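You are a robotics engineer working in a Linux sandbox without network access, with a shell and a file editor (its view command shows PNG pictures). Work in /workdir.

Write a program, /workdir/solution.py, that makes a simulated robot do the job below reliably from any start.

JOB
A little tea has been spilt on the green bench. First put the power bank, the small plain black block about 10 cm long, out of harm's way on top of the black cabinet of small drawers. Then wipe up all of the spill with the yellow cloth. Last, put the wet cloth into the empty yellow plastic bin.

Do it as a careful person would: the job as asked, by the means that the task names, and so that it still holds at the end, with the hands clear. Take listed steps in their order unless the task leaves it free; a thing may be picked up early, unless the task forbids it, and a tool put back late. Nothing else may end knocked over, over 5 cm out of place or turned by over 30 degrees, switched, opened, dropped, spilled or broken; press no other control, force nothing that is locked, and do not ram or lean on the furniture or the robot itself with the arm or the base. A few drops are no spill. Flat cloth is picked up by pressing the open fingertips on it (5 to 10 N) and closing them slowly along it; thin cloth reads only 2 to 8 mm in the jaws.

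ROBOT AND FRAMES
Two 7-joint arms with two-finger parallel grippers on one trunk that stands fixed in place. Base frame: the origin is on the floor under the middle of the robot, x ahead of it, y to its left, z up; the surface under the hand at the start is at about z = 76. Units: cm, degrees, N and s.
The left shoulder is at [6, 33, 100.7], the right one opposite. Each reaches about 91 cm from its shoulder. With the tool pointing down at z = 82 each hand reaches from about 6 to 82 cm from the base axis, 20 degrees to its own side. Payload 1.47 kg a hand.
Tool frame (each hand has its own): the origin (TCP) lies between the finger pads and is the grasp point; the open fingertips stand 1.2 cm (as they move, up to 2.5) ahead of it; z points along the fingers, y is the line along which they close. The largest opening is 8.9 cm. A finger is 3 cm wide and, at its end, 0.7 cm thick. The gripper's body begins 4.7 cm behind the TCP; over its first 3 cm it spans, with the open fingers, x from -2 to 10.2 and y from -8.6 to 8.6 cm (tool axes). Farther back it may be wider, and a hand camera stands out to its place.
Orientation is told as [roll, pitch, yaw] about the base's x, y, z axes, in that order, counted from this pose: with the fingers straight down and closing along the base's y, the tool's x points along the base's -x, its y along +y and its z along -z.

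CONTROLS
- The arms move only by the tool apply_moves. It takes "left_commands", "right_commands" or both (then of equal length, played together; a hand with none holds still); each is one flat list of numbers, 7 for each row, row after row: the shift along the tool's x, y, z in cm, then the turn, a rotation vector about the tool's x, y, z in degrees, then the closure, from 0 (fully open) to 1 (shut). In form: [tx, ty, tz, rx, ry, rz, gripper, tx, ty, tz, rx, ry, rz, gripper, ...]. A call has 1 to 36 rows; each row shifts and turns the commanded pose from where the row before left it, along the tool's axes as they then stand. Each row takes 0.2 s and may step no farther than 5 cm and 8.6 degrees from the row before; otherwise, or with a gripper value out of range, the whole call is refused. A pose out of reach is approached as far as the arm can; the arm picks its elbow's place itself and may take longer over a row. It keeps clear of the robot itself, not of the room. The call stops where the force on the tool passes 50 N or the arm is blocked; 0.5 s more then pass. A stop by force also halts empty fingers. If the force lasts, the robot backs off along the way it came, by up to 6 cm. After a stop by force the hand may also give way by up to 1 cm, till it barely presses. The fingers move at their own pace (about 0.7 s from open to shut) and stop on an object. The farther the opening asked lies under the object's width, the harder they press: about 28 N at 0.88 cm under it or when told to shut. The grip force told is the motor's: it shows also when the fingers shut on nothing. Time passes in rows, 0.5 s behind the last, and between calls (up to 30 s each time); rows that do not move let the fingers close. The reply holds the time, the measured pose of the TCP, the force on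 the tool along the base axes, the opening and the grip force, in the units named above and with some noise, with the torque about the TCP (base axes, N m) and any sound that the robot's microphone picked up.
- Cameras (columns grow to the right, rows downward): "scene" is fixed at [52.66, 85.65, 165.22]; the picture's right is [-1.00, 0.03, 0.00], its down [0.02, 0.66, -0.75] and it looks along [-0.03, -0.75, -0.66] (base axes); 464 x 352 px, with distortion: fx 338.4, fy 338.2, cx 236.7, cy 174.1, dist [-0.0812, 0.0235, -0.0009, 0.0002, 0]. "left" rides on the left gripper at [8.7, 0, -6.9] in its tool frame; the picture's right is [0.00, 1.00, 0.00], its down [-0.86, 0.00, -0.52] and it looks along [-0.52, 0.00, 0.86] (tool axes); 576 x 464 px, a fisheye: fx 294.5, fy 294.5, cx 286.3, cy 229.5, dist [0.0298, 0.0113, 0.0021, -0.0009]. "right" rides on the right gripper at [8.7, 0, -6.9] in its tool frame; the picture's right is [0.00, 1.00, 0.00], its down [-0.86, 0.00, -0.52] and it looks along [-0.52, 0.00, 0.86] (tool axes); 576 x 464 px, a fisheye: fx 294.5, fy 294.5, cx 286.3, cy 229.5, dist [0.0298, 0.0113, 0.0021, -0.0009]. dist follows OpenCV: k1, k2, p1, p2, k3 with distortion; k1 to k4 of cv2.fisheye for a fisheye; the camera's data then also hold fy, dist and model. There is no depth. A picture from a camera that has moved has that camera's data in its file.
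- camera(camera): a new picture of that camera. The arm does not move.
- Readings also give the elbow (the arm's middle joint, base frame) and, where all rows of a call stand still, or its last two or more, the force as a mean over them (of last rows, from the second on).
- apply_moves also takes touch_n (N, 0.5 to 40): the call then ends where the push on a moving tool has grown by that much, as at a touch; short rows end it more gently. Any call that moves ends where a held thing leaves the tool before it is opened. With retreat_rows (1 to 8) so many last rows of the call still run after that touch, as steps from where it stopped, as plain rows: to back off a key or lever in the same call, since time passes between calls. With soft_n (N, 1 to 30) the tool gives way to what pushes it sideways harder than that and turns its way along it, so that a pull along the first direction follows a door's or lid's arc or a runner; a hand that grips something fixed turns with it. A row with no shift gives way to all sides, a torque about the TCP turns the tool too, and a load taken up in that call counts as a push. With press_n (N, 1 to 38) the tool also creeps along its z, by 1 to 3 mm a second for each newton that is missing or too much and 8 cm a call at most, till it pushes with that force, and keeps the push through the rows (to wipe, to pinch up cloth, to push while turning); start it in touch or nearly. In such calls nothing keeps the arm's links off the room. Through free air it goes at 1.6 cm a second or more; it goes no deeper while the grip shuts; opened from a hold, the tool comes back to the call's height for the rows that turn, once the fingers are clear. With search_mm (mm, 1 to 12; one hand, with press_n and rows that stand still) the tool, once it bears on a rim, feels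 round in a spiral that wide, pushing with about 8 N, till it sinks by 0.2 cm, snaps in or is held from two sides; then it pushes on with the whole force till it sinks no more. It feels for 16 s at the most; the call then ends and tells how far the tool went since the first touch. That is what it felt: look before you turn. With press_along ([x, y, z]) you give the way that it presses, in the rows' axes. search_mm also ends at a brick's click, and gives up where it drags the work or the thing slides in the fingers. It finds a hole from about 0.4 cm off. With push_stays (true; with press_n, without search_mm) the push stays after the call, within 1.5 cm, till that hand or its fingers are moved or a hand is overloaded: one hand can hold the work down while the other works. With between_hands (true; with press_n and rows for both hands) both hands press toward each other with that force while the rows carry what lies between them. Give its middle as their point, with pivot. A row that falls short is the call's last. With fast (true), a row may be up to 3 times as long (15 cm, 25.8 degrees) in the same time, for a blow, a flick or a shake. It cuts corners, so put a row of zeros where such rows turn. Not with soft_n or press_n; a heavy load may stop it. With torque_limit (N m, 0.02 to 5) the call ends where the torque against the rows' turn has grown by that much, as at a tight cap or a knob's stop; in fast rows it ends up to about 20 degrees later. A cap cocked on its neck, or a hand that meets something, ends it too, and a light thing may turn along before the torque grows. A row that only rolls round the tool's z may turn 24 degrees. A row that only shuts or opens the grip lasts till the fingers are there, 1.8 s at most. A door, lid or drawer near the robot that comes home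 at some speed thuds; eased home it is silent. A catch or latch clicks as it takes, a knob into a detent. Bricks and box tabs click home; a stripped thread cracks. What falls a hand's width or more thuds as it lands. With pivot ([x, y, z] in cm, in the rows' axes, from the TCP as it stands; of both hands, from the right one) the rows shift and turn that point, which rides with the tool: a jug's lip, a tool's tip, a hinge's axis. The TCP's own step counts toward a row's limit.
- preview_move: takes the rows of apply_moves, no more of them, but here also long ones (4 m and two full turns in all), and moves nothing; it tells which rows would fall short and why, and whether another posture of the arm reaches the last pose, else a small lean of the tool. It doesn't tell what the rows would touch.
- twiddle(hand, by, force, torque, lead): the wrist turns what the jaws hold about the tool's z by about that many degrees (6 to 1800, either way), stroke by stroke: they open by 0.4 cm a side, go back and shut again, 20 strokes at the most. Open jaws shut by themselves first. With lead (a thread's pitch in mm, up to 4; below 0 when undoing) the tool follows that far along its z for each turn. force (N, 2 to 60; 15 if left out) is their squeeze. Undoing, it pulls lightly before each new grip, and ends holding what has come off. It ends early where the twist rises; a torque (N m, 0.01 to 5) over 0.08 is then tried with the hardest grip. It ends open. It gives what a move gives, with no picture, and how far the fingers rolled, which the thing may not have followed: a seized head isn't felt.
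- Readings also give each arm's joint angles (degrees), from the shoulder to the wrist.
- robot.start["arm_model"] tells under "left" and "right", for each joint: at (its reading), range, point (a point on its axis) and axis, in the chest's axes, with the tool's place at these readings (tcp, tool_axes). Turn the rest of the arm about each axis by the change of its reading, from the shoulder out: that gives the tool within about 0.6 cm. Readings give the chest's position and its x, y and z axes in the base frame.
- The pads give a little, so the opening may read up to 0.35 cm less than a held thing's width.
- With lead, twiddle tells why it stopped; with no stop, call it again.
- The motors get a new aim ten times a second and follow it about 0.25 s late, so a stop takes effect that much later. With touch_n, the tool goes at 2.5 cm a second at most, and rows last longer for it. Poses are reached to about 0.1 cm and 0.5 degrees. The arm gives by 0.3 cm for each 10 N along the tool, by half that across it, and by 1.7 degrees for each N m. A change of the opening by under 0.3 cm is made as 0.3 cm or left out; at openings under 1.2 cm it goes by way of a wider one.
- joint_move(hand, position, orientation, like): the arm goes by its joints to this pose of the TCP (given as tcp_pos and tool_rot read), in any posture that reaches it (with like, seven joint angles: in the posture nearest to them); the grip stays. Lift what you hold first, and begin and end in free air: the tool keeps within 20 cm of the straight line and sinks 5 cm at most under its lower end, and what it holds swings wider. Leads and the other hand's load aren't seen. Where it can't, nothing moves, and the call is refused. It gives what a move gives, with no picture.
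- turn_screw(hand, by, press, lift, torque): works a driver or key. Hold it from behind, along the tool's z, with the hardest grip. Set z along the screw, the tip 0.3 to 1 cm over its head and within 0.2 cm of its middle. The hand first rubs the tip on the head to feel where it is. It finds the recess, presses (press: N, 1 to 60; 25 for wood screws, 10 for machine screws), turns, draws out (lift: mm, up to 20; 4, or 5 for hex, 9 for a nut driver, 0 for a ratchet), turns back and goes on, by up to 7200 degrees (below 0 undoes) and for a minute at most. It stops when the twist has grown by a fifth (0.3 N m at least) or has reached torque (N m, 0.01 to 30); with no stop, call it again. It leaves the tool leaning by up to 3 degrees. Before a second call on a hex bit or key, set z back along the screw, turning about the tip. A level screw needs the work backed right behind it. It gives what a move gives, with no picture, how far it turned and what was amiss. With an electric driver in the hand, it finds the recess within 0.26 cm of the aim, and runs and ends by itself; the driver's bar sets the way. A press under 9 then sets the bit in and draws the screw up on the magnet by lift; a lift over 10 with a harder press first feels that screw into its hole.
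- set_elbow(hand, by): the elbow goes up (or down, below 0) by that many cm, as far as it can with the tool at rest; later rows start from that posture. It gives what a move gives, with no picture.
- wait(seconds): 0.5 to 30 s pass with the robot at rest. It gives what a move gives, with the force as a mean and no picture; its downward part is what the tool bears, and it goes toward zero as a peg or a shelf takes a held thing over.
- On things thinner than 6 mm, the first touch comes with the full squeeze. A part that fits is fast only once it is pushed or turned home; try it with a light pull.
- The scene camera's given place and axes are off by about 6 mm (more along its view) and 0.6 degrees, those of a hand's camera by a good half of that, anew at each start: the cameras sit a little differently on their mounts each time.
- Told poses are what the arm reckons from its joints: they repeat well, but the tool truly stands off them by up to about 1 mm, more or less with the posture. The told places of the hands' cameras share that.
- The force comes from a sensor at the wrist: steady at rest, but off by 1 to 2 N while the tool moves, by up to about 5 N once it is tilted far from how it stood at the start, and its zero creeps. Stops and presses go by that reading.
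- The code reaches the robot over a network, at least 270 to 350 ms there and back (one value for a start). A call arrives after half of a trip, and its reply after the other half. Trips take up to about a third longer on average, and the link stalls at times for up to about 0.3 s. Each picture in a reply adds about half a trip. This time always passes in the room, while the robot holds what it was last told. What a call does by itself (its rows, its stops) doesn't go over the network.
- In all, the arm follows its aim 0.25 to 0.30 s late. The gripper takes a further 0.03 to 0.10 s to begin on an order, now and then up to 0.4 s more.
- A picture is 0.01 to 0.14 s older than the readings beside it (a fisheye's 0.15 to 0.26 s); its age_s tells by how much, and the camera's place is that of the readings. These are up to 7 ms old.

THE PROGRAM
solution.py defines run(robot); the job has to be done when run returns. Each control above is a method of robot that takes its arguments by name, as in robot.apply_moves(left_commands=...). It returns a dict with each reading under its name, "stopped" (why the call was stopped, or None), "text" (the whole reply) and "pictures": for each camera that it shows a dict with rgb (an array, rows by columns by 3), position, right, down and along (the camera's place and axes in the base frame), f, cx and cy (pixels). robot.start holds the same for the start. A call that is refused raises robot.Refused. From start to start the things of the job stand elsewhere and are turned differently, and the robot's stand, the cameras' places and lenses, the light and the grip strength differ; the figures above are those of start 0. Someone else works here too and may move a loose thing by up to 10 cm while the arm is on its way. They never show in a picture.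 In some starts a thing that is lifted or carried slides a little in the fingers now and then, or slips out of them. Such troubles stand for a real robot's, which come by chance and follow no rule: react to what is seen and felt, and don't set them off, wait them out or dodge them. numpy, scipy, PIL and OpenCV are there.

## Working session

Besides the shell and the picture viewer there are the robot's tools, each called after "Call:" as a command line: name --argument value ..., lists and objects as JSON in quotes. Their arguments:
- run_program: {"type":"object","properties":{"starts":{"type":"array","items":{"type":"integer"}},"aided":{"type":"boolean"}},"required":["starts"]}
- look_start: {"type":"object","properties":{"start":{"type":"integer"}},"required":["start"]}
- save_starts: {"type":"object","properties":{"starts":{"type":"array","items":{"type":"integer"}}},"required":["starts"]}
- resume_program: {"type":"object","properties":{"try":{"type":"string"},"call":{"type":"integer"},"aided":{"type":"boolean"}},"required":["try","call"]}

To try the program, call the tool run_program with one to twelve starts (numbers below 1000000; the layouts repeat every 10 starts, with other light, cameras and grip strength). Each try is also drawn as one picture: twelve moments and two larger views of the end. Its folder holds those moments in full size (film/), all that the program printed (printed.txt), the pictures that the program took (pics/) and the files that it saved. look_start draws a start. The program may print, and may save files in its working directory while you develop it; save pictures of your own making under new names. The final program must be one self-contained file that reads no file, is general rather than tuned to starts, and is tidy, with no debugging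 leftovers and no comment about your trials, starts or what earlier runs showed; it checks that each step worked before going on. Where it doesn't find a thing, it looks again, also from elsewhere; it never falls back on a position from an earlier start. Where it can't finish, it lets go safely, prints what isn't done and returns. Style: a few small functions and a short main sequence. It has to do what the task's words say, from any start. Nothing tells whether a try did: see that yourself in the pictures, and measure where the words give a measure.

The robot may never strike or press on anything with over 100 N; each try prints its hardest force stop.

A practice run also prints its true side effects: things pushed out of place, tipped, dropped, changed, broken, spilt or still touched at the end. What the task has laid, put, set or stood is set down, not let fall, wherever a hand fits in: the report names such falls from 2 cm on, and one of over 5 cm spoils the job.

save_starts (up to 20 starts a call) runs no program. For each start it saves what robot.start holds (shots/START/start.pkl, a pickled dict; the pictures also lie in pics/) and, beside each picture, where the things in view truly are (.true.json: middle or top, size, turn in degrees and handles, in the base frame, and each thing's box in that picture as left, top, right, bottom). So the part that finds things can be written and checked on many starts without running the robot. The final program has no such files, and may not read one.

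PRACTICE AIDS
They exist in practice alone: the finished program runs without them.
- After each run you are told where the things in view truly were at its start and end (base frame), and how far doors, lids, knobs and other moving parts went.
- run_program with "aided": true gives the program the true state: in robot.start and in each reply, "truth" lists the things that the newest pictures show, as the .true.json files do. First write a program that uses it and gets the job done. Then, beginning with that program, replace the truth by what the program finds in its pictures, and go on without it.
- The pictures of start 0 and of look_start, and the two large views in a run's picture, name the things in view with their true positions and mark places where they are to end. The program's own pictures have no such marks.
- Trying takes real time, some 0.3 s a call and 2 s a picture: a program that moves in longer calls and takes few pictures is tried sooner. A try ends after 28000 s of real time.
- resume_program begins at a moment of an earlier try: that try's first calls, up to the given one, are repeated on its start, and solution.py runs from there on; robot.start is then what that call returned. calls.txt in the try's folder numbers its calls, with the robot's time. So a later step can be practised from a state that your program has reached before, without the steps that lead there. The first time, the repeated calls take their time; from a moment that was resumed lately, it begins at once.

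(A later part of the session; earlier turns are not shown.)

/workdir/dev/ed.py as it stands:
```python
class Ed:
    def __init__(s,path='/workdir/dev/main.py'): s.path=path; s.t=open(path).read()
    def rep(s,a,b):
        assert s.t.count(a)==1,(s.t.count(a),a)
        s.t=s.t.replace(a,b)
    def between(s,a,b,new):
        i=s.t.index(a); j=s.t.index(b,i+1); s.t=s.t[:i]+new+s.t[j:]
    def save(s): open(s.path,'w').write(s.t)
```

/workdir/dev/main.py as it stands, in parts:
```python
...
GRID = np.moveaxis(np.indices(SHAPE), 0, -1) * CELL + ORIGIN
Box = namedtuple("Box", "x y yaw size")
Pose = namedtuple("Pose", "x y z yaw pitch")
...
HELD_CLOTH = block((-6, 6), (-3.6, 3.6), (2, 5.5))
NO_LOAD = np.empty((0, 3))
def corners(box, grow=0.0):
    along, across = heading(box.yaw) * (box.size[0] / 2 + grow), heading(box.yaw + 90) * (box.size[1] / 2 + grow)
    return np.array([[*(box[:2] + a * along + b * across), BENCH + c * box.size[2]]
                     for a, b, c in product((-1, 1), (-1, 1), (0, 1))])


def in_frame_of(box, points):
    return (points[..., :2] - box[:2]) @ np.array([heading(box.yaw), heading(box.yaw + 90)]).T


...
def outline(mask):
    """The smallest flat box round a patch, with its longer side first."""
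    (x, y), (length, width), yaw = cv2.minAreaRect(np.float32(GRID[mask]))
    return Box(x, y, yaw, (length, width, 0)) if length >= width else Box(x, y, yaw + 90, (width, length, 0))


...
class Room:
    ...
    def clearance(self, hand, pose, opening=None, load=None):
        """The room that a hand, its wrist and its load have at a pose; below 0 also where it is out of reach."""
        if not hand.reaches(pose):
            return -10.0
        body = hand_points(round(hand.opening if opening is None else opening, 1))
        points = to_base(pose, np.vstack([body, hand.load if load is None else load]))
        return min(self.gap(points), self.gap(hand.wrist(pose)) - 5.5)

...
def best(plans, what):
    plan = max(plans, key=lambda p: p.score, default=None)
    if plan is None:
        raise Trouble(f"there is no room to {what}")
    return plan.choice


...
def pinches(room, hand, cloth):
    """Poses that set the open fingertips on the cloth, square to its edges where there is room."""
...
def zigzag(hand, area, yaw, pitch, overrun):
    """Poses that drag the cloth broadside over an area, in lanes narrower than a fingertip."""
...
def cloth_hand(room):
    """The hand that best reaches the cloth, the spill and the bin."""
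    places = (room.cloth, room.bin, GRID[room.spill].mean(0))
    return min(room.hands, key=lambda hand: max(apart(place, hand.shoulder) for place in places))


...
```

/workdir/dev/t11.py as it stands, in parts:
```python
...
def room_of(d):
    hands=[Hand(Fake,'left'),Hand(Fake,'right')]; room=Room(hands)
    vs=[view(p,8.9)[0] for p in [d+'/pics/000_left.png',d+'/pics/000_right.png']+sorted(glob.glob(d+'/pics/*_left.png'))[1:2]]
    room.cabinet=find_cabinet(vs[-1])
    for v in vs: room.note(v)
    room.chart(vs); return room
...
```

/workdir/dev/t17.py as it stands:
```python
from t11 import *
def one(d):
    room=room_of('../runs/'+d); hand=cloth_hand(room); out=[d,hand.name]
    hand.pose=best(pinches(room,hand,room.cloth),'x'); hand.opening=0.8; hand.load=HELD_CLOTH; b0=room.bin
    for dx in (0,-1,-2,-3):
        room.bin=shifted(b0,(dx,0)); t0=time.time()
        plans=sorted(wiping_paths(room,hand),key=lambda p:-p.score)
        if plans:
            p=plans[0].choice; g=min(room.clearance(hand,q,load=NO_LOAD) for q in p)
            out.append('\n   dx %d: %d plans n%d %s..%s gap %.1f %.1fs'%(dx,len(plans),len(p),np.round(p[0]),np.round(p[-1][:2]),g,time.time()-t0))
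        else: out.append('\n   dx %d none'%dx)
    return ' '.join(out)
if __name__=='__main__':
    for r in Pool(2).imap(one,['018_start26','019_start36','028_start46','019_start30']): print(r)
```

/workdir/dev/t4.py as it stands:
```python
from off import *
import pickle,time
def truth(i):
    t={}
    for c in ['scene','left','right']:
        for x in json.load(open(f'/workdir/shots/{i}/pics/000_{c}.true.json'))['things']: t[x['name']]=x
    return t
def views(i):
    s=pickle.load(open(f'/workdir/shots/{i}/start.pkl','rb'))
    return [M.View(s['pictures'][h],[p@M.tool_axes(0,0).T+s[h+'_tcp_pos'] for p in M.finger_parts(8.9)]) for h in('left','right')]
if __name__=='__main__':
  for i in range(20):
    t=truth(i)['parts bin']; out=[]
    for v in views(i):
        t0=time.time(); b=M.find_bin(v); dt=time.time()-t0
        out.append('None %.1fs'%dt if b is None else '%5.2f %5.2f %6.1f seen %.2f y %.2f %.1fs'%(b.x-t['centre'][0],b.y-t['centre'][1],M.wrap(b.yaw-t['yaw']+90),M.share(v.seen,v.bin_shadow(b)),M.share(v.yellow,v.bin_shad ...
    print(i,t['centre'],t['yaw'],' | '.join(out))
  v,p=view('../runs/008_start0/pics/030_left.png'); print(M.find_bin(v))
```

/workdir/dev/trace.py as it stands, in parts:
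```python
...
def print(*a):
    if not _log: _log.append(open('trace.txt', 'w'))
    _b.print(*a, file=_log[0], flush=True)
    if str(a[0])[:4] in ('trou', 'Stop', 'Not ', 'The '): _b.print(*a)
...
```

```bash
cd /workdir/dev && cat t11.py | head -50; diff <(sed -n '/^def zigzag/,/^def wipe_spill/p' main_v4.py) <(sed -n '/^def zigzag/,/^def wipe_spill/p' main.py); python3 t17.py
```

```text
from t4 import *
import glob
from multiprocessing import Pool
from main import *
class Fake:
    start={'left_tool_rot':[0,0,90],'left_tcp_pos':[32,46,120],'left_opening':8.9,'right_tool_rot':[0,0,-90],'right_tcp_pos':[32,-46,120],'right_opening':8.9}
def room_of(d):
    hands=[Hand(Fake,'left'),Hand(Fake,'right')]; room=Room(hands)
    vs=[view(p,8.9)[0] for p in [d+'/pics/000_left.png',d+'/pics/000_right.png']+sorted(glob.glob(d+'/pics/*_left.png'))[1:2]]
    room.cabinet=find_cabinet(vs[-1])
    for v in vs: room.note(v)
    room.chart(vs); return room
def one(d):
    room=room_of(d); hand=cloth_hand(room)
    hand.pose=best(pinches(room,hand,room.cloth),'x'); hand.opening=0.5; hand.load=HELD_CLOTH
    t0=time.time(); plans=sorted(wiping_paths(room,hand),key=lambda p:-p.score); dt=time.time()-t0
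    path=plans[0].choice; room.wetted=distance_to(filled(np.array(path)) | room.spill) < 4
    hand.pose=raised(path[0],8)
    ins=best(inspections(room,hand),'y')
    return '%s %s pinch, %d plans %.1fs best %.2f n%d %s | %s'%(d[8:],hand.name,len(plans),dt,plans[0].score,len(path),np.round(path[0]),[tuple(int(x) for x in p) for p in ins])
if __name__=='__main__':
    for r in Pool(2).imap(one,sorted(glob.glob('../runs/01[38]_start*'))+['../runs/012_start7']): print(r)
5c5
<     lanes = np.linspace(low[0], high[0], int((high[0] - low[0]) / 1.6) + 2)
---
>     lanes = np.linspace(low[0], high[0], int(abs(high[0] - low[0]) / 1.6) + 2)
11,12c11,12
<     """Zigzags over the spill. The hand leans or the strokes are shorter where room is scarce; only the cloth may brush things."""
<     for yaw, pitch, overrun in product(range(0, 360, 15), (0, -15, 15), ((1.0, 3.5), (0.0, 1.5))):
---
>     """Zigzags over the spill, with a leaning hand or shorter strokes where room is scarce."""
>     for yaw, pitch, overrun in product(range(0, 360, 15), (0, -15, 15), product((1.0, -0.5, -1.9), (3.5, 1.0))):
15,16c15,16
<         gap = min(room.clearance(hand, path[0]), *(room.clearance(hand, p, load=NO_LOAD) for p in rim))
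<         if gap > 0.5:
---
>         gap = min(room.clearance(hand, p, load=NO_LOAD) for p in rim)
>         if gap > 0.5 and room.clearance(hand, path[0]) > 0.3:
19c19
<             yield Plan(min(gap, 3) + min(space, 2) / 2 + overrun[1] - effort, path)
---
>             yield Plan(min(gap, 3) + min(space, 2) / 2 + 1.3 * overrun[0] + overrun[1] - effort, path)
018_start26 left 
   dx 0: 17 plans n4 [ 35.   4.  79.   0. -15.]..[37.  4.] gap 4.1 3.7s 
   dx -1: 2 plans n6 [ 33.   4.  79. -15. -15.]..[39. 17.] gap 4.3 3.7s 
   dx -2: 1 plans n6 [ 33.   4.  79. -15. -15.]..[39. 17.] gap 3.3 3.7s 
   dx -3 none
019_start36 left 
   dx 0: 16 plans n4 [ 35.   4.  79.   0. -15.]..[36.  4.] gap 4.3 3.7s 
   dx -1: 5 plans n4 [ 35.   4.  79.   0. -15.]..[36.  4.] gap 3.4 3.8s 
   dx -2: 1 plans n6 [ 33.   4.  79. -15. -15.]..[39. 17.] gap 3.5 3.9s 
   dx -3 none
028_start46 left 
   dx 0: 66 plans n10 [ 33.   2.  79.  15. -15.]..[36. 17.] gap 2.4 3.6s 
   dx -1: 28 plans n10 [ 33.   2.  79.  15. -15.]..[36. 17.] gap 1.5 3.6s 
   dx -2: 15 plans n10 [ 33.   2.  79.  15. -15.]..[36. 17.] gap 0.6 3.5s 
   dx -3: 8 plans n8 [ 35.   2.  79.  15. -15.]..[38.  3.] gap 1.2 3.4s
019_start30 right 
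   dx 0: 368 plans n14 [ 29.  22.  79. -75.   0.]..[42. 16.] gap 8.0 4.0s 
   dx -1: 368 plans n14 [ 29.  22.  79. -75.   0.]..[42. 16.] gap 7.4 4.0s 
   dx -2: 366 plans n14 [ 29.  22.  79. -75.   0.]..[42. 16.] gap 6.8 4.0s 
   dx -3: 360 plans n14 [ 29.  22.  79. -75.   0.]..[42. 16.] gap 6.2 3.9s
```

```bash
cd /workdir/dev && cat > t18.py <<'EOF'
from t11 import *
d=sys.argv[1]
room=room_of('../runs/'+d); hand=cloth_hand(room)
hand.pose=best(pinches(room,hand,room.cloth),'x'); hand.opening=0.8; hand.load=HELD_CLOTH
print(room.bin, outline(room.spill), room.cabinet)
for yaw,pitch in product((0,15,345,180,165,195),(0,-15,15)):
  for ov in product((1.0,-0.5,-1.9),(3.5,)):
    path=zigzag(hand,room.spill,yaw,pitch,ov)
    g=[room.clearance(hand,p,load=NO_LOAD) for p in path]
    c=[room.clearance(hand,p) for p in path]
    if min(g)>-1: print(yaw,pitch,ov,len(path),np.round(path[0]),'hand',np.round(g,1),'cloth',np.round(c,1))
EOF
python3 t18.py 018_start26
```

```text
Box(x=np.float64(55.16746612732773), y=np.float64(1.8632924318349389), yaw=np.float64(117.76595744680853), size=(23.5, 15.0, 12.5)) Box(x=35.58538818359375, y=10.51260757446289, yaw=105.52410888671875, size=(7.3120293617248535, 4.442888259887695, 0)) Box(x=np.float64(82.89878161563692), y=np.float64(-8.652239192881655), yaw=np.float64(89.4201030927835), size=(38.8, 14.8, 30.0))
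0 0 (1.0, 3.5) 12 [32.  4. 79.  0.  0.] hand [ 6.   8.   6.8  4.8  3.5  5.7  4.7  2.3  1.1  4.   3.5 -0.2] cloth [ 5.1  7.2  6.4  3.8  2.6  5.7  4.7  1.4  0.1  4.   3.5 -0.3]
0 0 (-0.5, 3.5) 8 [34.  4. 79.  0.  0.] hand [4.7 6.7 5.7 3.5 2.3 4.7 4.1 1.1] cloth [3.7 6.3 5.7 2.6 1.4 4.7 4.1 0.2]
0 0 (-1.9, 3.5) 4 [35.  4. 79.  0.  0.] hand [3.4 5.6 4.8 2.4] cloth [2.5 5.6 4.8 1.4]
0 -15 (1.0, 3.5) 12 [ 33.   4.  79.   0. -15.] hand [ 7.7 10.   8.8  6.5  5.2  7.5  6.3  4.   2.8  5.3  4.4  1.5] cloth [ 3.7  6.3  5.6  2.5  1.2  5.   4.3 -0.  -0.3  3.6  3.  -0.3]
0 -15 (-0.5, 3.5) 8 [ 34.   4.  79.   0. -15.] hand [6.4 8.7 7.5 5.2 4.  6.4 5.3 2.9] cloth [ 2.4  5.6  4.9  1.2  0.   4.3  3.7 -0.3]
0 -15 (-1.9, 3.5) 4 [ 35.   4.  79.   0. -15.] hand [5.2 7.4 6.4 4.1] cloth [1.1 4.9 4.3 0.1]
0 15 (1.0, 3.5) 12 [32.  4. 79.  0. 15.] hand [ 3.8  5.9  4.9  2.6  1.5  4.2  3.6  0.3 -0.3  3.4  3.4 -0.3] cloth [ 3.8  5.9  4.9  2.6  1.5  4.2  3.6  0.3 -0.3  3.4  3.4 -0.3]
0 15 (-0.5, 3.5) 8 [33.  4. 79.  0. 15.] hand [ 2.5  4.9  4.2  1.5  0.3  3.6  3.4 -0.3] cloth [ 2.5  4.9  4.2  1.5  0.3  3.6  3.4 -0.3]
0 15 (-1.9, 3.5) 4 [35.  4. 79.  0. 15.] hand [1.4 4.1 3.6 0.4] cloth [1.4 4.1 3.6 0.4]
15 0 (1.0, 3.5) 12 [34.  3. 79. 15.  0.] hand [ 4.3  8.3  7.4  3.1  1.8  6.7  6.1  0.5 -0.3  5.7  5.5 -0.3] cloth [ 4.   8.2  7.4  2.7  1.4  6.7  6.1  0.1 -0.3  5.7  5.5 -0.3]
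15 0 (-0.5, 3.5) 8 [36.  3. 79. 15.  0.] hand [ 2.9  7.3  6.6  1.7  0.6  6.1  5.7 -0.3] cloth [ 2.5  7.3  6.6  1.3  0.2  6.1  5.7 -0.3]
15 0 (-1.9, 3.5) 4 [37.  4. 79. 15.  0.] hand [1.5 6.5 6.2 0.8] cloth [1.1 6.5 6.2 0.4]
15 -15 (1.0, 3.5) 12 [ 35.   3.  79.  15. -15.] hand [ 6.2 10.1  9.1  5.   3.7  8.1  7.2  2.4  1.2  6.5  5.9 -0.1] cloth [ 2.4  7.6  7.3  1.1  0.   7.   6.7 -0.3 -0.3  6.4  5.9 -0.3]
15 -15 (-0.5, 3.5) 8 [ 36.   3.  79.  15. -15.] hand [4.7 8.9 8.1 3.6 2.5 7.3 6.6 1.4] cloth [ 0.9  7.2  7.   0.  -0.3  6.7  6.4 -0.3]
15 -15 (-1.9, 3.5) 4 [ 37.   4.  79.  15. -15.] hand [3.4 7.9 7.4 2.7] cloth [-0.1  6.9  6.8 -0.2]
15 15 (1.0, 3.5) 12 [34.  3. 79. 15. 15.] hand [ 2.   6.7  6.1  0.8 -0.3  5.7  5.5 -0.2 -0.2  5.4  5.3 -0.3] cloth [ 2.   6.7  6.1  0.8 -0.3  5.7  5.5 -0.2 -0.2  5.4  5.3 -0.3]
15 15 (-0.5, 3.5) 8 [35.  3. 79. 15. 15.] hand [ 0.6  6.   5.7 -0.2 -0.3  5.5  5.4 -0.3] cloth [ 0.6  6.   5.7 -0.2 -0.3  5.5  5.4 -0.3]
15 15 (-1.9, 3.5) 4 [37.  3. 79. 15. 15.] hand [-0.3  5.7  5.5 -0.3] cloth [-0.3  5.7  5.5 -0.3]
345 0 (1.0, 3.5) 12 [ 30.   5.  79. -15.   0.] hand [7.5 7.4 6.2 6.2 4.8 4.7 3.3 3.4 2.2 2.1 1.3 1.1] cloth [6.3 6.2 5.  5.  3.9 3.9 2.8 2.8 1.6 1.8 0.7 0.5]
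345 0 (-0.5, 3.5) 8 [ 32.   5.  79. -15.   0.] hand [6.3 6.2 4.7 4.8 3.4 3.3 2.1 2.2] cloth [5.1 5.  3.9 3.9 2.8 2.8 1.7 1.6]
345 0 (-1.9, 3.5) 6 [ 33.   4.  79. -15.   0.] hand [4.9 4.9 4.  4.1 3.2 3.2] cloth [4.  4.  3.3 3.3 2.6 2.7]
345 -15 (1.0, 3.5) 12 [ 31.   5.  79. -15. -15.] hand [9.  8.9 7.7 7.8 6.7 6.7 5.4 5.4 4.  3.9 2.6 2.7] cloth [ 5.   4.9  3.9  3.9  2.8  2.8  1.8  1.6  0.5  0.7 -0.3 -0.3]
345 -15 (-0.5, 3.5) 8 [ 32.   5.  79. -15. -15.] hand [7.8 7.8 6.7 6.7 5.4 5.4 3.9 4. ] cloth [3.9 3.9 2.8 2.8 1.6 1.8 0.7 0.5]
345 -15 (-1.9, 3.5) 6 [ 33.   4.  79. -15. -15.] hand [6.8 6.8 6.1 6.1 5.3 5.2] cloth [2.9 2.9 2.3 2.2 1.5 1.6]
345 15 (1.0, 3.5) 12 [ 30.   5.  79. -15.  15.] hand [ 5.4  5.3  3.9  3.9  2.7  2.6  1.6  1.6  0.6  1.2  1.1 -0.2] cloth [ 5.4  5.3  3.9  3.9  2.7  2.6  1.6  1.6  0.6  1.2  1.1 -0.2]
345 15 (-0.5, 3.5) 8 [ 31.   5.  79. -15.  15.] hand [4.  3.9 2.6 2.7 1.6 1.6 1.2 0.6] cloth [4.  3.9 2.6 2.7 1.6 1.6 1.2 0.6]
345 15 (-1.9, 3.5) 6 [ 33.   4.  79. -15.  15.] hand [2.8 2.7 2.1 2.1 1.5 1.5] cloth [2.8 2.7 2.1 2.1 1.5 1.5]
180 0 (1.0, 3.5) 12 [ 39.  18.  79. 180.   0.] hand [ 3.5 -0.2 -0.2  4.   4.7 -0.2 -0.2  5.7  6.7  0.6  1.8  7.1] cloth [ 3.5 -0.3 -0.2  4.   4.7 -0.2 -0.2  5.7  6.4  0.6  1.8  7.1]
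180 0 (-0.5, 3.5) 8 [ 38.  18.  79. 180.   0.] hand [ 4.1 -0.3 -0.2  4.7  5.7 -0.2  0.5  6.7] cloth [ 4.1 -0.3 -0.2  4.7  5.7 -0.2  0.5  6.3]
180 0 (-1.9, 3.5) 4 [ 36.  18.  79. 180.   0.] hand [ 4.8 -0.3 -0.3  5.6] cloth [ 4.8 -0.3 -0.3  5.6]
180 -15 (1.0, 3.5) 12 [ 39.  18.  79. 180. -15.] hand [ 2.9 -0.3 -0.3  3.4  3.6 -0.3 -0.3  4.2  4.9 -0.3 -0.1  5.9] cloth [ 2.9 -0.3 -0.3  3.4  3.6 -0.3 -0.3  4.2  4.9 -0.3 -0.1  5.9]
180 -15 (-0.5, 3.5) 8 [ 37.  18.  79. 180. -15.] hand [ 3.4 -0.3 -0.3  3.6  4.2 -0.3 -0.3  4.9] cloth [ 3.4 -0.3 -0.3  3.6  4.2 -0.3 -0.3  4.9]
180 -15 (-1.9, 3.5) 4 [ 36.  18.  79. 180. -15.] hand [ 3.6 -0.3 -0.3  4.1] cloth [ 3.6 -0.3 -0.3  4.1]
180 15 (1.0, 3.5) 12 [ 40.  18.  79. 180.  15.] hand [ 4.4 -0.3 -0.3  5.3  6.3 -0.1  0.9  7.1  7.2  2.1  3.4  7.5] cloth [ 3.  -0.3 -0.3  3.6  4.3 -0.1  0.9  5.   5.6  2.1  3.4  6.3]
180 15 (-0.5, 3.5) 8 [ 38.  18.  79. 180.  15.] hand [ 5.3 -0.3 -0.1  6.4  7.1  0.9  2.   7.2] cloth [ 3.7 -0.3 -0.1  4.3  4.9  0.9  2.   5.6]
180 15 (-1.9, 3.5) 4 [ 37.  18.  79. 180.  15.] hand [ 6.4 -0.1  0.8  7.1] cloth [ 4.3 -0.1  0.8  4.9]
165 0 (1.0, 3.5) 12 [ 41.  16.  79. 165.   0.] hand [ 1.3 -0.2 -0.2  2.1  3.3  0.7  1.8  3.8  4.5  2.9  4.1  4.9] cloth [ 0.7 -0.2 -0.2  1.8  2.8  0.7  1.8  3.8  4.5  2.9  4.1  4.9]
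165 0 (-0.5, 3.5) 8 [ 40.  17.  79. 165.   0.] hand [ 2.1 -0.2  0.7  3.3  3.8  1.8  3.   4.5] cloth [ 1.7 -0.2  0.7  2.8  3.8  1.8  3.   4.5]
165 0 (-1.9, 3.5) 6 [ 39.  17.  79. 165.   0.] hand [3.2 0.5 1.2 3.5 3.9 1.9] cloth [2.7 0.5 1.2 3.3 3.9 1.9]
165 -15 (1.0, 3.5) 12 [ 41.  16.  79. 165. -15.] hand [ 0.3 -0.3 -0.3  0.3  0.5 -0.3 -0.1  1.5  2.5  1.1  2.2  3.6] cloth [ 0.3 -0.3 -0.3  0.3  0.5 -0.3 -0.1  1.5  2.5  1.1  2.2  3.6]
165 -15 (-0.5, 3.5) 8 [ 40.  17.  79. 165. -15.] hand [ 0.3 -0.3 -0.3  0.5  1.5 -0.   1.1  2.5] cloth [ 0.3 -0.3 -0.3  0.5  1.5 -0.   1.1  2.5]
165 -15 (-1.9, 3.5) 6 [ 38.  17.  79. 165. -15.] hand [ 0.4 -0.3 -0.3  1.   1.6  0.1] cloth [ 0.4 -0.3 -0.3  1.   1.6  0.1]
165 15 (1.0, 3.5) 12 [ 42.  16.  79. 165.  15.] hand [ 2.6 -0.1  0.8  3.9  4.9  2.   3.1  4.9  5.   4.2  5.4  5.6] cloth [-0.3 -0.3  0.5  0.7  1.8  1.6  2.8  2.8  3.9  3.9  5.   4.9]
165 15 (-0.5, 3.5) 8 [ 40.  17.  79. 165.  15.] hand [3.9 0.8 2.  4.9 4.9 3.1 4.3 5. ] cloth [0.7 0.5 1.6 1.8 2.8 2.8 3.9 3.9]
165 15 (-1.9, 3.5) 6 [ 39.  17.  79. 165.  15.] hand [4.9 1.8 2.5 4.9 4.8 3.2] cloth [1.6 1.5 2.2 2.3 2.9 2.9]
195 0 (1.0, 3.5) 12 [ 37.  18.  79. 195.   0.] hand [ 5.5 -0.2 -0.1  5.7  6.1 -0.  -0.1  6.7  7.4 -0.2 -0.3  8.3] cloth [ 5.5 -0.2 -0.2  5.7  6.1 -0.  -0.1  6.7  7.4 -0.2 -0.3  8.2]
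195 0 (-0.5, 3.5) 8 [ 35.  18.  79. 195.   0.] hand [ 5.7 -0.3 -0.   6.1  6.6 -0.2 -0.3  7.3] cloth [ 5.7 -0.3 -0.   6.1  6.6 -0.2 -0.3  7.3]
195 0 (-1.9, 3.5) 4 [ 34.  18.  79. 195.   0.] hand [ 6.2 -0.3 -0.3  6.5] cloth [ 6.2 -0.3 -0.3  6.5]
195 -15 (1.0, 3.5) 12 [ 37.  18.  79. 195. -15.] hand [ 5.3 -0.3 -0.3  5.4  5.5 -0.3 -0.3  5.7  6.1 -0.3 -0.3  6.7] cloth [ 5.3 -0.3 -0.3  5.4  5.5 -0.3 -0.3  5.7  6.1 -0.3 -0.3  6.7]
195 -15 (-0.5, 3.5) 8 [ 35.  18.  79. 195. -15.] hand [ 5.4 -0.3 -0.3  5.5  5.7 -0.3 -0.3  6. ] cloth [ 5.4 -0.3 -0.3  5.5  5.7 -0.3 -0.3  6. ]
195 -15 (-1.9, 3.5) 4 [ 34.  17.  79. 195. -15.] hand [ 5.5 -0.3 -0.3  5.7] cloth [ 5.5 -0.3 -0.3  5.7]
195 15 (1.0, 3.5) 12 [ 37.  18.  79. 195.  15.] hand [ 5.9 -0.3 -0.3  6.5  7.2 -0.3 -0.1  8.1  9.1  0.1  1.4  9.3] cloth [ 5.9 -0.3 -0.3  6.4  6.7 -0.3 -0.1  7.   7.3  0.1  1.4  7.6]
195 15 (-0.5, 3.5) 8 [ 36.  18.  79. 195.  15.] hand [ 6.6 -0.3 -0.3  7.3  8.1 -0.1 -0.1  8.9] cloth [ 6.4 -0.3 -0.3  6.7  7.  -0.1 -0.1  7.2]
195 15 (-1.9, 3.5) 4 [ 34.  18.  79. 195.  15.] hand [ 7.4 -0.3 -0.1  7.9] cloth [ 6.8 -0.3 -0.1  6.9]
```

```bash
cd /workdir/dev && cat > t18.py <<'EOF'
from t11 import *
d=sys.argv[1]
room=room_of('../runs/'+d); hand=cloth_hand(room)
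hand.pose=best(pinches(room,hand,room.cloth),'x'); hand.opening=0.8; hand.load=HELD_CLOTH
print(room.bin, outline(room.spill), np.round(corners(room.bin)[::2],1))
for yaw,pitch in product(range(0,360,15),(0,-15,15)):
  for ov in product((1.0,-0.5,-1.9),(3.5,1.0)):
    path=zigzag(hand,room.spill,yaw,pitch,ov)
    g=[room.clearance(hand,p,load=NO_LOAD) for p in path]
    m=[room.clearance(hand,Pose(*np.mean(pair,0)),load=NO_LOAD) for pair in (path[:2],path[-2:])]
    if min(g+m)>0.2: print(yaw,pitch,ov,len(path),np.round(path[0]),'hand',np.round(min(g),1),'mid',np.round(m,1),'cloth0',np.round(room.clearance(hand,path[0]),1))
EOF
python3 t18.py 018_start26; cat ../runs/018_start26/printed.txt | tail -5
```

```text
Box(x=np.float64(55.16746612732773), y=np.float64(1.8632924318349389), yaw=np.float64(117.76595744680853), size=(23.5, 15.0, 12.5)) Box(x=35.58538818359375, y=10.51260757446289, yaw=105.52410888671875, size=(7.3120293617248535, 4.442888259887695, 0)) [[ 67.3  -5.   76. ]
 [ 54.  -12.   76. ]
 [ 56.3  15.8  76. ]
 [ 43.1   8.8  76. ]]
0 0 (-1.9, 3.5) 4 [35.  4. 79.  0.  0.] hand 2.4 mid [2.  0.8] cloth0 2.5
0 0 (-1.9, 1.0) 4 [35.  6. 79.  0.  0.] hand 1.2 mid [2.  0.8] cloth0 2.0
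0 -15 (-0.5, 3.5) 8 [ 34.   4.  79.   0. -15.] hand 2.9 mid [5.3 1.3] cloth0 2.4
0 -15 (-0.5, 1.0) 8 [ 34.   6.  79.   0. -15.] hand 1.7 mid [5.3 1.3] cloth0 1.9
0 -15 (-1.9, 3.5) 4 [ 35.   4.  79.   0. -15.] hand 4.1 mid [3.9 2.7] cloth0 1.1
0 -15 (-1.9, 1.0) 4 [ 35.   6.  79.   0. -15.] hand 2.9 mid [3.9 2.7] cloth0 0.6
15 0 (-1.9, 3.5) 4 [37.  4. 79. 15.  0.] hand 0.8 mid [2.3 2.1] cloth0 1.1
15 0 (-1.9, 1.0) 4 [36.  6. 79. 15.  0.] hand 0.5 mid [2.3 2.1] cloth0 1.1
15 -15 (-0.5, 3.5) 8 [ 36.   3.  79.  15. -15.] hand 1.4 mid [4.9 2.2] cloth0 0.9
15 -15 (-0.5, 1.0) 8 [ 35.   6.  79.  15. -15.] hand 1.1 mid [4.9 2.2] cloth0 1.0
15 -15 (-1.9, 3.5) 4 [ 37.   4.  79.  15. -15.] hand 2.7 mid [3.6 3.1] cloth0 -0.1
15 -15 (-1.9, 1.0) 4 [ 37.   6.  79.  15. -15.] hand 2.4 mid [3.6 3.1] cloth0 -0.3
30 -15 (-1.9, 3.5) 4 [ 39.   4.  79.  30. -15.] hand 0.7 mid [3.9 3.3] cloth0 -0.3
30 -15 (-1.9, 1.0) 4 [ 38.   7.  79.  30. -15.] hand 0.8 mid [3.9 3.3] cloth0 -0.3
45 -15 (-1.9, 1.0) 4 [ 39.   7.  79.  45. -15.] hand 0.5 mid [3.3 1.9] cloth0 -0.2
105 15 (-1.9, 1.0) 8 [ 39.   9.  79. 105.  15.] hand 0.3 mid [1.6 4.2] cloth0 -0.0
120 15 (-1.9, 1.0) 8 [ 40.  11.  79. 120.  15.] hand 0.2 mid [1.9 3.7] cloth0 -0.3
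135 15 (-0.5, 3.5) 10 [ 42.  13.  79. 135.  15.] hand 0.2 mid [0.6 2.3] cloth0 -0.3
135 15 (-1.9, 3.5) 6 [ 41.  14.  79. 135.  15.] hand 0.2 mid [1.  1.9] cloth0 -0.3
225 15 (-1.9, 1.0) 4 [ 34.  14.  79. 225.  15.] hand 0.5 mid [1.9 3.3] cloth0 5.7
285 -15 (-1.9, 1.0) 8 [ 32.  11.  79. 285. -15.] hand 0.3 mid [4.2 1.6] cloth0 6.1
345 0 (-1.9, 3.5) 6 [ 33.   4.  79. -15.   0.] hand 3.2 mid [2.5 0.7] cloth0 4.0
345 0 (-1.9, 1.0) 6 [ 34.   7.  79. -15.   0.] hand 2.3 mid [2.5 0.7] cloth0 2.5
345 -15 (-0.5, 3.5) 8 [ 32.   5.  79. -15. -15.] hand 3.9 mid [5.8 1.1] cloth0 3.9
345 -15 (-0.5, 1.0) 8 [ 33.   7.  79. -15. -15.] hand 2.7 mid [5.8 1.1] cloth0 2.4
345 -15 (-1.9, 3.5) 6 [ 33.   4.  79. -15. -15.] hand 5.2 mid [4.4 2.5] cloth0 2.9
345 -15 (-1.9, 1.0) 6 [ 34.   7.  79. -15. -15.] hand 3.6 mid [4.4 2.5] cloth0 1.2
trouble: there is no room to wipe
trouble: there is no room to wipe
trouble: there is no room to wipe
Stopped: 10 tries were not enough
Not done: wipe up the spill; put the cloth in the bin
```

```bash
cd /workdir/dev && cp main.py main_v5.py && python3 - <<'EOF'
from ed import Ed
e=Ed()
e.rep('''def zigzag(hand, area, yaw, pitch, overrun):
    """Poses that drag the cloth broadside over an area, in lanes narrower than a fingertip."""
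    extent = in_frame_of(Box(0, 0, yaw, None), GRID[area])
    low, high = extent.min(0) - overrun, extent.max(0) + overrun
''','''def zigzag(hand, area, yaw, pitch, last_lane, overrun):
    """Poses that drag the cloth broadside over an area and a little beyond, in lanes narrower than a fingertip."""
    extent = in_frame_of(Box(0, 0, yaw, None), GRID[area])
    low, high = extent.min(0) - (1.0, overrun), extent.max(0) + (last_lane, overrun)
''')
e.rep('''    for yaw, pitch, overrun in product(range(0, 360, 15), (0, -15, 15), product((1.0, -0.5, -1.9), (3.5, 1.0))):
        path = zigzag(hand, room.spill, yaw, pitch, overrun)
''','''    for yaw, pitch, last_lane, overrun in product(range(0, 360, 15), (0, -15, 15), (1.0, -0.5, -1.9), (3.5, 1.0)):
        path = zigzag(hand, room.spill, yaw, pitch, last_lane, overrun)
''')
e.rep("+ 1.3 * overrun[0] + overrun[1] - effort","+ 1.3 * last_lane + overrun - effort")
e.save()
EOF
python3 t17.py; python3 t11.py
```

```text
018_start26 left 
   dx 0: 20 plans n10 [ 33.   4.  79.   0. -15.]..[38. 18.] gap 2.9 4.3s 
   dx -1: 6 plans n8 [ 35.   3.  79.  15. -15.]..[38.  4.] gap 1.8 4.3s 
   dx -2: 5 plans n8 [ 35.   3.  79.  15. -15.]..[38.  4.] gap 1.0 4.2s 
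   dx -3 none
019_start36 left 
   dx 0: 20 plans n10 [ 32.   4.  79.   0. -15.]..[38. 18.] gap 3.0 4.3s 
   dx -1: 9 plans n10 [ 32.   4.  79.   0. -15.]..[38. 18.] gap 2.2 4.2s 
   dx -2: 6 plans n8 [ 34.   3.  79.  15. -15.]..[38.  4.] gap 1.2 4.2s 
   dx -3 none
028_start46 left 
   dx 0: 62 plans n10 [ 33.   2.  79.  15. -15.]..[36. 17.] gap 2.4 4.1s 
   dx -1: 30 plans n10 [ 33.   2.  79.  15. -15.]..[36. 17.] gap 1.5 4.0s 
   dx -2: 19 plans n10 [ 33.   2.  79.  15. -15.]..[36. 17.] gap 0.6 3.9s 
   dx -3: 11 plans n10 [ 33.   2.  79.  15. -15.]..[34. 17.] gap 1.2 3.9s
019_start30 right 
   dx 0: 356 plans n14 [ 29.  22.  79. -75.   0.]..[42. 16.] gap 8.0 4.5s 
   dx -1: 356 plans n14 [ 29.  22.  79. -75.   0.]..[42. 16.] gap 7.4 4.4s 
   dx -2: 350 plans n14 [ 29.  22.  79. -75.   0.]..[42. 16.] gap 6.8 4.3s 
   dx -3: 332 plans n14 [ 29.  22.  79. -75.   0.]..[42. 16.] gap 6.2 4.3s
013_start11 right pinch, 378 plans 4.4s best 7.24 n10 [  36.   23.   79. -165.    0.] | [(33, 13, 99, -120, 0), (27, 3, 99, -120, 0)]
013_start12 right pinch, 375 plans 4.3s best 7.05 n14 [ 29.  20.  79. -90.   0.] | [(35, 10, 99, -90, 0), (35, 2, 99, -90, 0)]
013_start13 right pinch, 362 plans 4.6s best 7.30 n12 [31.  3. 79. -0.  0.] | [(39, 10, 99, 0, 0), (47, 10, 99, 0, 0)]
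013_start15 right pinch, 291 plans 4.4s best 7.05 n12 [  41.   27.   79. -165.    0.] | [(36, 17, 99, -150, 0), (28, 12, 99, -150, 0)]
018_start20 right pinch, 353 plans 4.7s best 7.05 n12 [  36.   28.   79. -165.    0.] | [(31, 17, 99, -150, 0), (23, 13, 99, -150, 0)]
018_start22 right pinch, 378 plans 4.7s best 6.61 n12 [  36.   23.   79. -165.    0.] | [(32, 12, 99, -119, 0), (27, 2, 99, -119, 0)]
018_start24 right pinch, 360 plans 4.6s best 7.30 n10 [  36.   17.   79. -165.    0.] | [(32, 7, 99, -119, 0), (27, -2, 99, -119, 0)]
018_start25 right pinch, 292 plans 4.6s best 7.30 n10 [  41.   27.   79. -165.    0.] | [(38, 16, 99, -119, 0), (32, 7, 99, -119, 0)]
018_start26 left pinch, 20 plans 4.3s best 2.12 n10 [ 33.   4.  79.   0. -15.] | [(40, 10, 99, 0, 0), (47, 10, 99, 0, 0)]
018_start28 right pinch, 378 plans 4.7s best 7.05 n14 [ 29.  20.  79. -90.   0.] | [(35, 10, 99, -90, 0), (35, 2, 99, -90, 0)]
018_start29 right pinch, 343 plans 4.4s best 7.05 n14 [ 29.  25.  79. -90.   0.] | [(35, 15, 99, -89, 0), (35, 7, 99, -89, 0)]
012_start7 right pinch, 378 plans 4.3s best 7.30 n10 [39.  2. 79. 15.  0.] | [(43, 8, 99, -30, 0), (52, 2, 99, -30, 0)]
```

```bash
cd /workdir && cp dev/main.py solution.py && python3 -m pyflakes solution.py 2>&1 | head; python3 -c "import solution; print('ok')"; awk 'length>125' solution.py | wc -l
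```

```text
python3.13: No module named pyflakes
ok
0
```

Call:
run_program --starts '[56,50,51,52,53]'

```text
start 56: the program ran to its end; ended at 245 s after 95 calls; force stops 0; side effects: none; picture: runs/029_start56/film.png
truly, at the start (base frame, cm): power bank middle [54.8, 26.4, 77.1], turned 41.0 degrees; parts cabinet top top [83.5, -7.0, 106.0], turned -90.0 degrees; microfibre cloth middle [34.4, -7.3, 76.3], its own corners [[28.5, -1.0, 76.5], [28.4, -12.6, 76.5], [39.9, -13.5, 76.3], [40.1, -1.8, 76.3]], 100% lying open; parts bin middle [55.3, 1.8, 82.2], turned -153.0 degrees
truly, at the end (base frame, cm): power bank middle [83.7, -2.0, 107.1], turned -16.0 degrees; parts cabinet top top [83.5, -7.0, 106.0], turned -90.0 degrees; microfibre cloth middle [54.2, 3.2, 77.4], its own corners [[50.3, 7.9, 76.7], [52.1, -2.6, 77.5], [60.1, 0.1, 76.7], [54.4, 9.0, 76.9]], 51% lying open; parts bin middle [55.3, 1.8, 82.3], turned -153.0 degrees; tea bottle cap middle [43.3, 55.7, 93.3], turned -162.0 degrees; tea bottle middle [43.3, 55.7, 85.0], turned -162.0 degrees; used blue glove middle [36.7, 42.0, 81.3]; teal scrap pail middle [36.4, 42.4, 81.3], turned -90.0 degrees; earphone middle [29.3, 41.2, 76.7], turned -85.0 degrees; phone middle [30.6, 54.8, 76.4], turned -102.0 degrees
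truly, parts that move: top left parts cabinet drawer slides from 0 (shut) to 125 (open) mm: 0 at the start, 0 to 0 on the way, 0 at the end; top second parts cabinet drawer slides from 0 (shut) to 125 (open) mm: 0 at the start, 0 to 0 on the way, 0 at the end; second left parts cabinet drawer slides from 0 (shut) to 125 (open) mm: 0 at the start, 0 to 0 on the way, 0 at the end; third left parts cabinet drawer slides from 0 (shut) to 125 (open) mm: 0 at the start, 0 to 0 on the way, 0 at the end; bottom left parts cabinet drawer slides from 0 (shut) to 125 (open) mm: 0 at the start, 0 to 0 on the way, 0 at the end; bottom second parts cabinet drawer slides from 0 (shut) to 125 (open) mm: 0 at the start, 0 to 0 on the way, 0 at the end; third second parts cabinet drawer slides from 0 (shut) to 125 (open) mm: 0 at the start, 0 to 0 on the way, 0 at the end; second second parts cabinet drawer slides from 0 (shut) to 125 (open) mm: 0 at the start, 0 to 0 on the way, 0 at the end
The job is done.

start 50: the program ran to its end; ended at 243 s after 92 calls; force stops 0; side effects: none; picture: runs/029_start50/film.png
truly, at the start (base frame, cm): power bank middle [53.7, 35.0, 77.1], turned 107.0 degrees; parts cabinet top top [83.5, 3.0, 106.0], turned -90.0 degrees; microfibre cloth middle [34.4, 2.7, 76.3], its own corners [[28.5, 9.0, 76.5], [28.4, -2.6, 76.5], [39.9, -3.5, 76.3], [40.1, 8.2, 76.3]], 100% lying open; parts bin middle [60.7, -2.5, 82.2], turned 38.0 degrees
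truly, at the end (base frame, cm): power bank middle [83.9, 3.3, 107.1], turned 165.0 degrees; parts cabinet top top [83.5, 3.0, 106.0], turned -90.0 degrees; microfibre cloth middle [61.5, -3.0, 77.4], its own corners [[67.0, -6.0, 76.7], [62.4, 3.6, 76.7], [54.7, -2.9, 77.0], [63.4, -8.1, 76.7]], 61% lying open; parts bin middle [60.7, -2.5, 82.3], turned 38.0 degrees; tea bottle cap middle [43.3, 65.7, 93.3], turned -162.0 degrees; used blue glove middle [36.7, 52.0, 81.3]; teal scrap pail middle [36.4, 52.4, 81.3], turned -90.0 degrees; tea bottle middle [43.3, 65.7, 85.0], turned -162.0 degrees; earphone cord middle [36.1, 41.2, 76.1]
truly, parts that move: top left parts cabinet drawer slides from 0 (shut) to 125 (open) mm: 0 at the start, 0 to 0 on the way, 0 at the end; top second parts cabinet drawer slides from 0 (shut) to 125 (open) mm: 0 at the start, 0 to 0 on the way, 0 at the end; second left parts cabinet drawer slides from 0 (shut) to 125 (open) mm: 0 at the start, 0 to 0 on the way, 0 at the end; top third parts cabinet drawer slides from 0 (shut) to 125 (open) mm: 0 at the start, 0 to 0 on the way, 0 at the end; second second parts cabinet drawer slides from 0 (shut) to 125 (open) mm: 0 at the start, 0 to 0 on the way, 0 at the end; third left parts cabinet drawer slides from 0 (shut) to 125 (open) mm: 0 at the start, 0 to 0 on the way, 0 at the end; bottom left parts cabinet drawer slides from 0 (shut) to 125 (open) mm: 0 at the start, 0 to 0 on the way, 0 at the end; third second parts cabinet drawer slides from 0 (shut) to 125 (open) mm: 0 at the start, 0 to 0 on the way, 0 at the end
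The job is done.

start 51: the program ran to its end; ended at 244 s after 92 calls; force stops 0; side effects: none; picture: runs/029_start51/film.png
truly, at the start (base frame, cm): power bank middle [48.5, 15.8, 77.1], turned -71.0 degrees; parts cabinet top top [83.5, -2.0, 106.0], turned -90.0 degrees; microfibre cloth middle [34.4, -2.3, 76.3], its own corners [[28.5, 4.0, 76.5], [28.4, -7.6, 76.5], [39.9, -8.5, 76.3], [40.1, 3.2, 76.3]], 100% lying open; parts bin middle [59.2, -15.8, 82.2], turned 170.0 degrees
truly, at the end (base frame, cm): power bank middle [82.9, -2.1, 107.1], turned -15.0 degrees; parts cabinet top top [83.5, -2.0, 106.0], turned -90.0 degrees; microfibre cloth middle [59.0, -17.4, 77.2], its own corners [[60.2, -23.7, 76.7], [60.3, -12.4, 76.8], [58.4, -11.5, 76.7], [56.2, -22.7, 76.7]], 55% lying open; parts bin middle [59.2, -15.8, 82.3], turned 170.0 degrees; used blue glove middle [36.7, 47.0, 81.3]; teal scrap pail middle [36.4, 47.4, 81.3], turned -90.0 degrees; tea bottle middle [43.3, 60.7, 85.0], turned -162.0 degrees
truly, parts that move: top left parts cabinet drawer slides from 0 (shut) to 125 (open) mm: 0 at the start, 0 to 0 on the way, 0 at the end; top second parts cabinet drawer slides from 0 (shut) to 125 (open) mm: 0 at the start, 0 to 0 on the way, 0 at the end; second left parts cabinet drawer slides from 0 (shut) to 125 (open) mm: 0 at the start, 0 to 0 on the way, 0 at the end; second second parts cabinet drawer slides from 0 (shut) to 125 (open) mm: 0 at the start, 0 to 0 on the way, 0 at the end; top third parts cabinet drawer slides from 0 (shut) to 125 (open) mm: 0 at the start, 0 to 0 on the way, 0 at the end; third left parts cabinet drawer slides from 0 (shut) to 125 (open) mm: 0 at the start,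 0 to 0 on the way, 0 at the end; bottom left parts cabinet drawer slides from 0 (shut) to 125 (open) mm: 0 at the start, 0 to 0 on the way, 0 at the end; third second parts cabinet drawer slides from 0 (shut) to 125 (open) mm: 0 at the start, 0 to 0 on the way, 0 at the end
The job is done.

start 52: the program ran to its end; ended at 267 s after 96 calls; force stops 0; side effects: none; picture: runs/029_start52/film.png
truly, at the start (base frame, cm): power bank middle [48.2, 19.0, 77.1], turned -92.0 degrees; parts cabinet top top [83.5, -2.0, 106.0], turned -90.0 degrees; microfibre cloth middle [34.4, -2.3, 76.3], its own corners [[28.5, 4.0, 76.5], [28.4, -7.6, 76.5], [39.9, -8.5, 76.3], [40.1, 3.2, 76.3]], 100% lying open; parts bin middle [56.9, -16.6, 82.2], turned 1.0 degrees
truly, at the end (base frame, cm): power bank middle [83.1, -1.4, 107.1], turned -15.0 degrees; parts cabinet top top [83.5, -2.0, 106.0], turned -90.0 degrees; microfibre cloth middle [56.3, -18.3, 77.6], its own corners [[51.9, -12.8, 76.8], [54.6, -23.6, 76.6], [59.6, -21.5, 76.7], [59.7, -13.8, 76.7]], 52% lying open; parts bin middle [56.9, -16.6, 82.3], turned 1.0 degrees; tea bottle cap middle [43.3, 60.7, 93.3], turned -162.0 degrees; used blue glove middle [36.7, 47.0, 81.3]; teal scrap pail middle [36.4, 47.4, 81.3], turned -90.0 degrees; tea bottle middle [43.3, 60.7, 85.0], turned -162.0 degrees
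truly, parts that move: top left parts cabinet drawer slides from 0 (shut) to 125 (open) mm: 0 at the start, 0 to 0 on the way, 0 at the end; top second parts cabinet drawer slides from 0 (shut) to 125 (open) mm: 0 at the start, 0 to 0 on the way, 0 at the end; second left parts cabinet drawer slides from 0 (shut) to 125 (open) mm: 0 at the start, 0 to 0 on the way, 0 at the end; second second parts cabinet drawer slides from 0 (shut) to 125 (open) mm: 0 at the start, 0 to 0 on the way, 0 at the end; top third parts cabinet drawer slides from 0 (shut) to 125 (open) mm: 0 at the start, 0 to 0 on the way, 0 at the end; third left parts cabinet drawer slides from 0 (shut) to 125 (open) mm: 0 at the start, 0 to 0 on the way, 0 at the end; bottom left parts cabinet drawer slides from 0 (shut) to 125 (open) mm: 0 at the start, 0 to 0 on the way, 0 at the end; third second parts cabinet drawer slides from 0 (shut) to 125 (open) mm: 0 at the start, 0 to 0 on the way, 0 at the end
The job is done.

start 53: the program ran to its end; ended at 704 s after 281 calls; force stops 0; side effects: none; picture: runs/029_start53/film.png
truly, at the start (base frame, cm): power bank middle [72.0, 15.5, 77.1], turned 7.0 degrees; parts cabinet top top [83.5, -7.0, 106.0], turned -90.0 degrees; microfibre cloth middle [34.4, -7.3, 76.3], its own corners [[28.5, -1.0, 76.5], [28.4, -12.6, 76.5], [39.9, -13.5, 76.3], [40.1, -1.8, 76.3]], 100% lying open; parts bin middle [53.5, -19.6, 82.2], turned -151.0 degrees
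truly, at the end (base frame, cm): parts cabinet top top [83.5, -7.0, 106.0], turned -90.0 degrees; microfibre cloth middle [34.4, -7.3, 76.3], its own corners [[28.5, -1.0, 76.5], [28.4, -12.6, 76.5], [39.9, -13.5, 76.3], [40.1, -1.8, 76.3]], 100% lying open; parts bin middle [53.5, -19.6, 82.2], turned -151.0 degrees; tea bottle cap middle [43.3, 55.7, 93.3], turned -162.0 degrees; used blue glove middle [36.7, 42.0, 81.3]; tea bottle middle [43.3, 55.7, 85.0], turned -162.0 degrees; teal scrap pail middle [36.4, 42.4, 81.3], turned -90.0 degrees; phone middle [30.6, 54.8, 76.4], turned -102.0 degrees
truly, parts that move: top left parts cabinet drawer slides from 0 (shut) to 125 (open) mm: 0 at the start, 0 to 0 on the way, 0 at the end; top second parts cabinet drawer slides from 0 (shut) to 125 (open) mm: 0 at the start, 0 to 0 on the way, 0 at the end; second left parts cabinet drawer slides from 0 (shut) to 125 (open) mm: 0 at the start, 0 to 0 on the way, 0 at the end; third left parts cabinet drawer slides from 0 (shut) to 125 (open) mm: 0 at the start, 0 to 0 on the way, 0 at the end; bottom left parts cabinet drawer slides from 0 (shut) to 125 (open) mm: 0 at the start, 0 to 0 on the way, 0 at the end; third second parts cabinet drawer slides from 0 (shut) to 125 (open) mm: 0 at the start, 0 to 0 on the way, 0 at the end; second second parts cabinet drawer slides from 0 (shut) to 125 (open) mm: 0 at the start, 0 to 0 on the way, 0 at the end; bottom second parts cabinet drawer slides from 0 (shut) to 125 (open) mm: 0 at the start, 0 to 0 on the way, 0 at the end
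trouble: the fingers did not close on the power bank
trouble: there is no room to take the power bank
trouble: the left hand did not get to [ 54.  34. 118. 180.  35.]
trouble: the power bank is nowhere to be seen
trouble: the power bank is nowhere to be seen
trouble: the power bank is nowhere to be seen
trouble: the power bank is nowhere to be seen
trouble: the power bank is nowhere to be seen
trouble: the power bank is nowhere to be seen
trouble: the power bank is nowhere to be seen
trouble: the power bank is nowhere to be seen
trouble: the power bank is nowhere to be seen
trouble: the power bank is nowhere to be seen
trouble: the power bank is nowhere to be seen
trouble: the power bank is nowhere to be seen
Stopped: 15 tries were not enough
Not done: put the power bank on the cabinet; wipe up the spill; put the cloth in the bin
```

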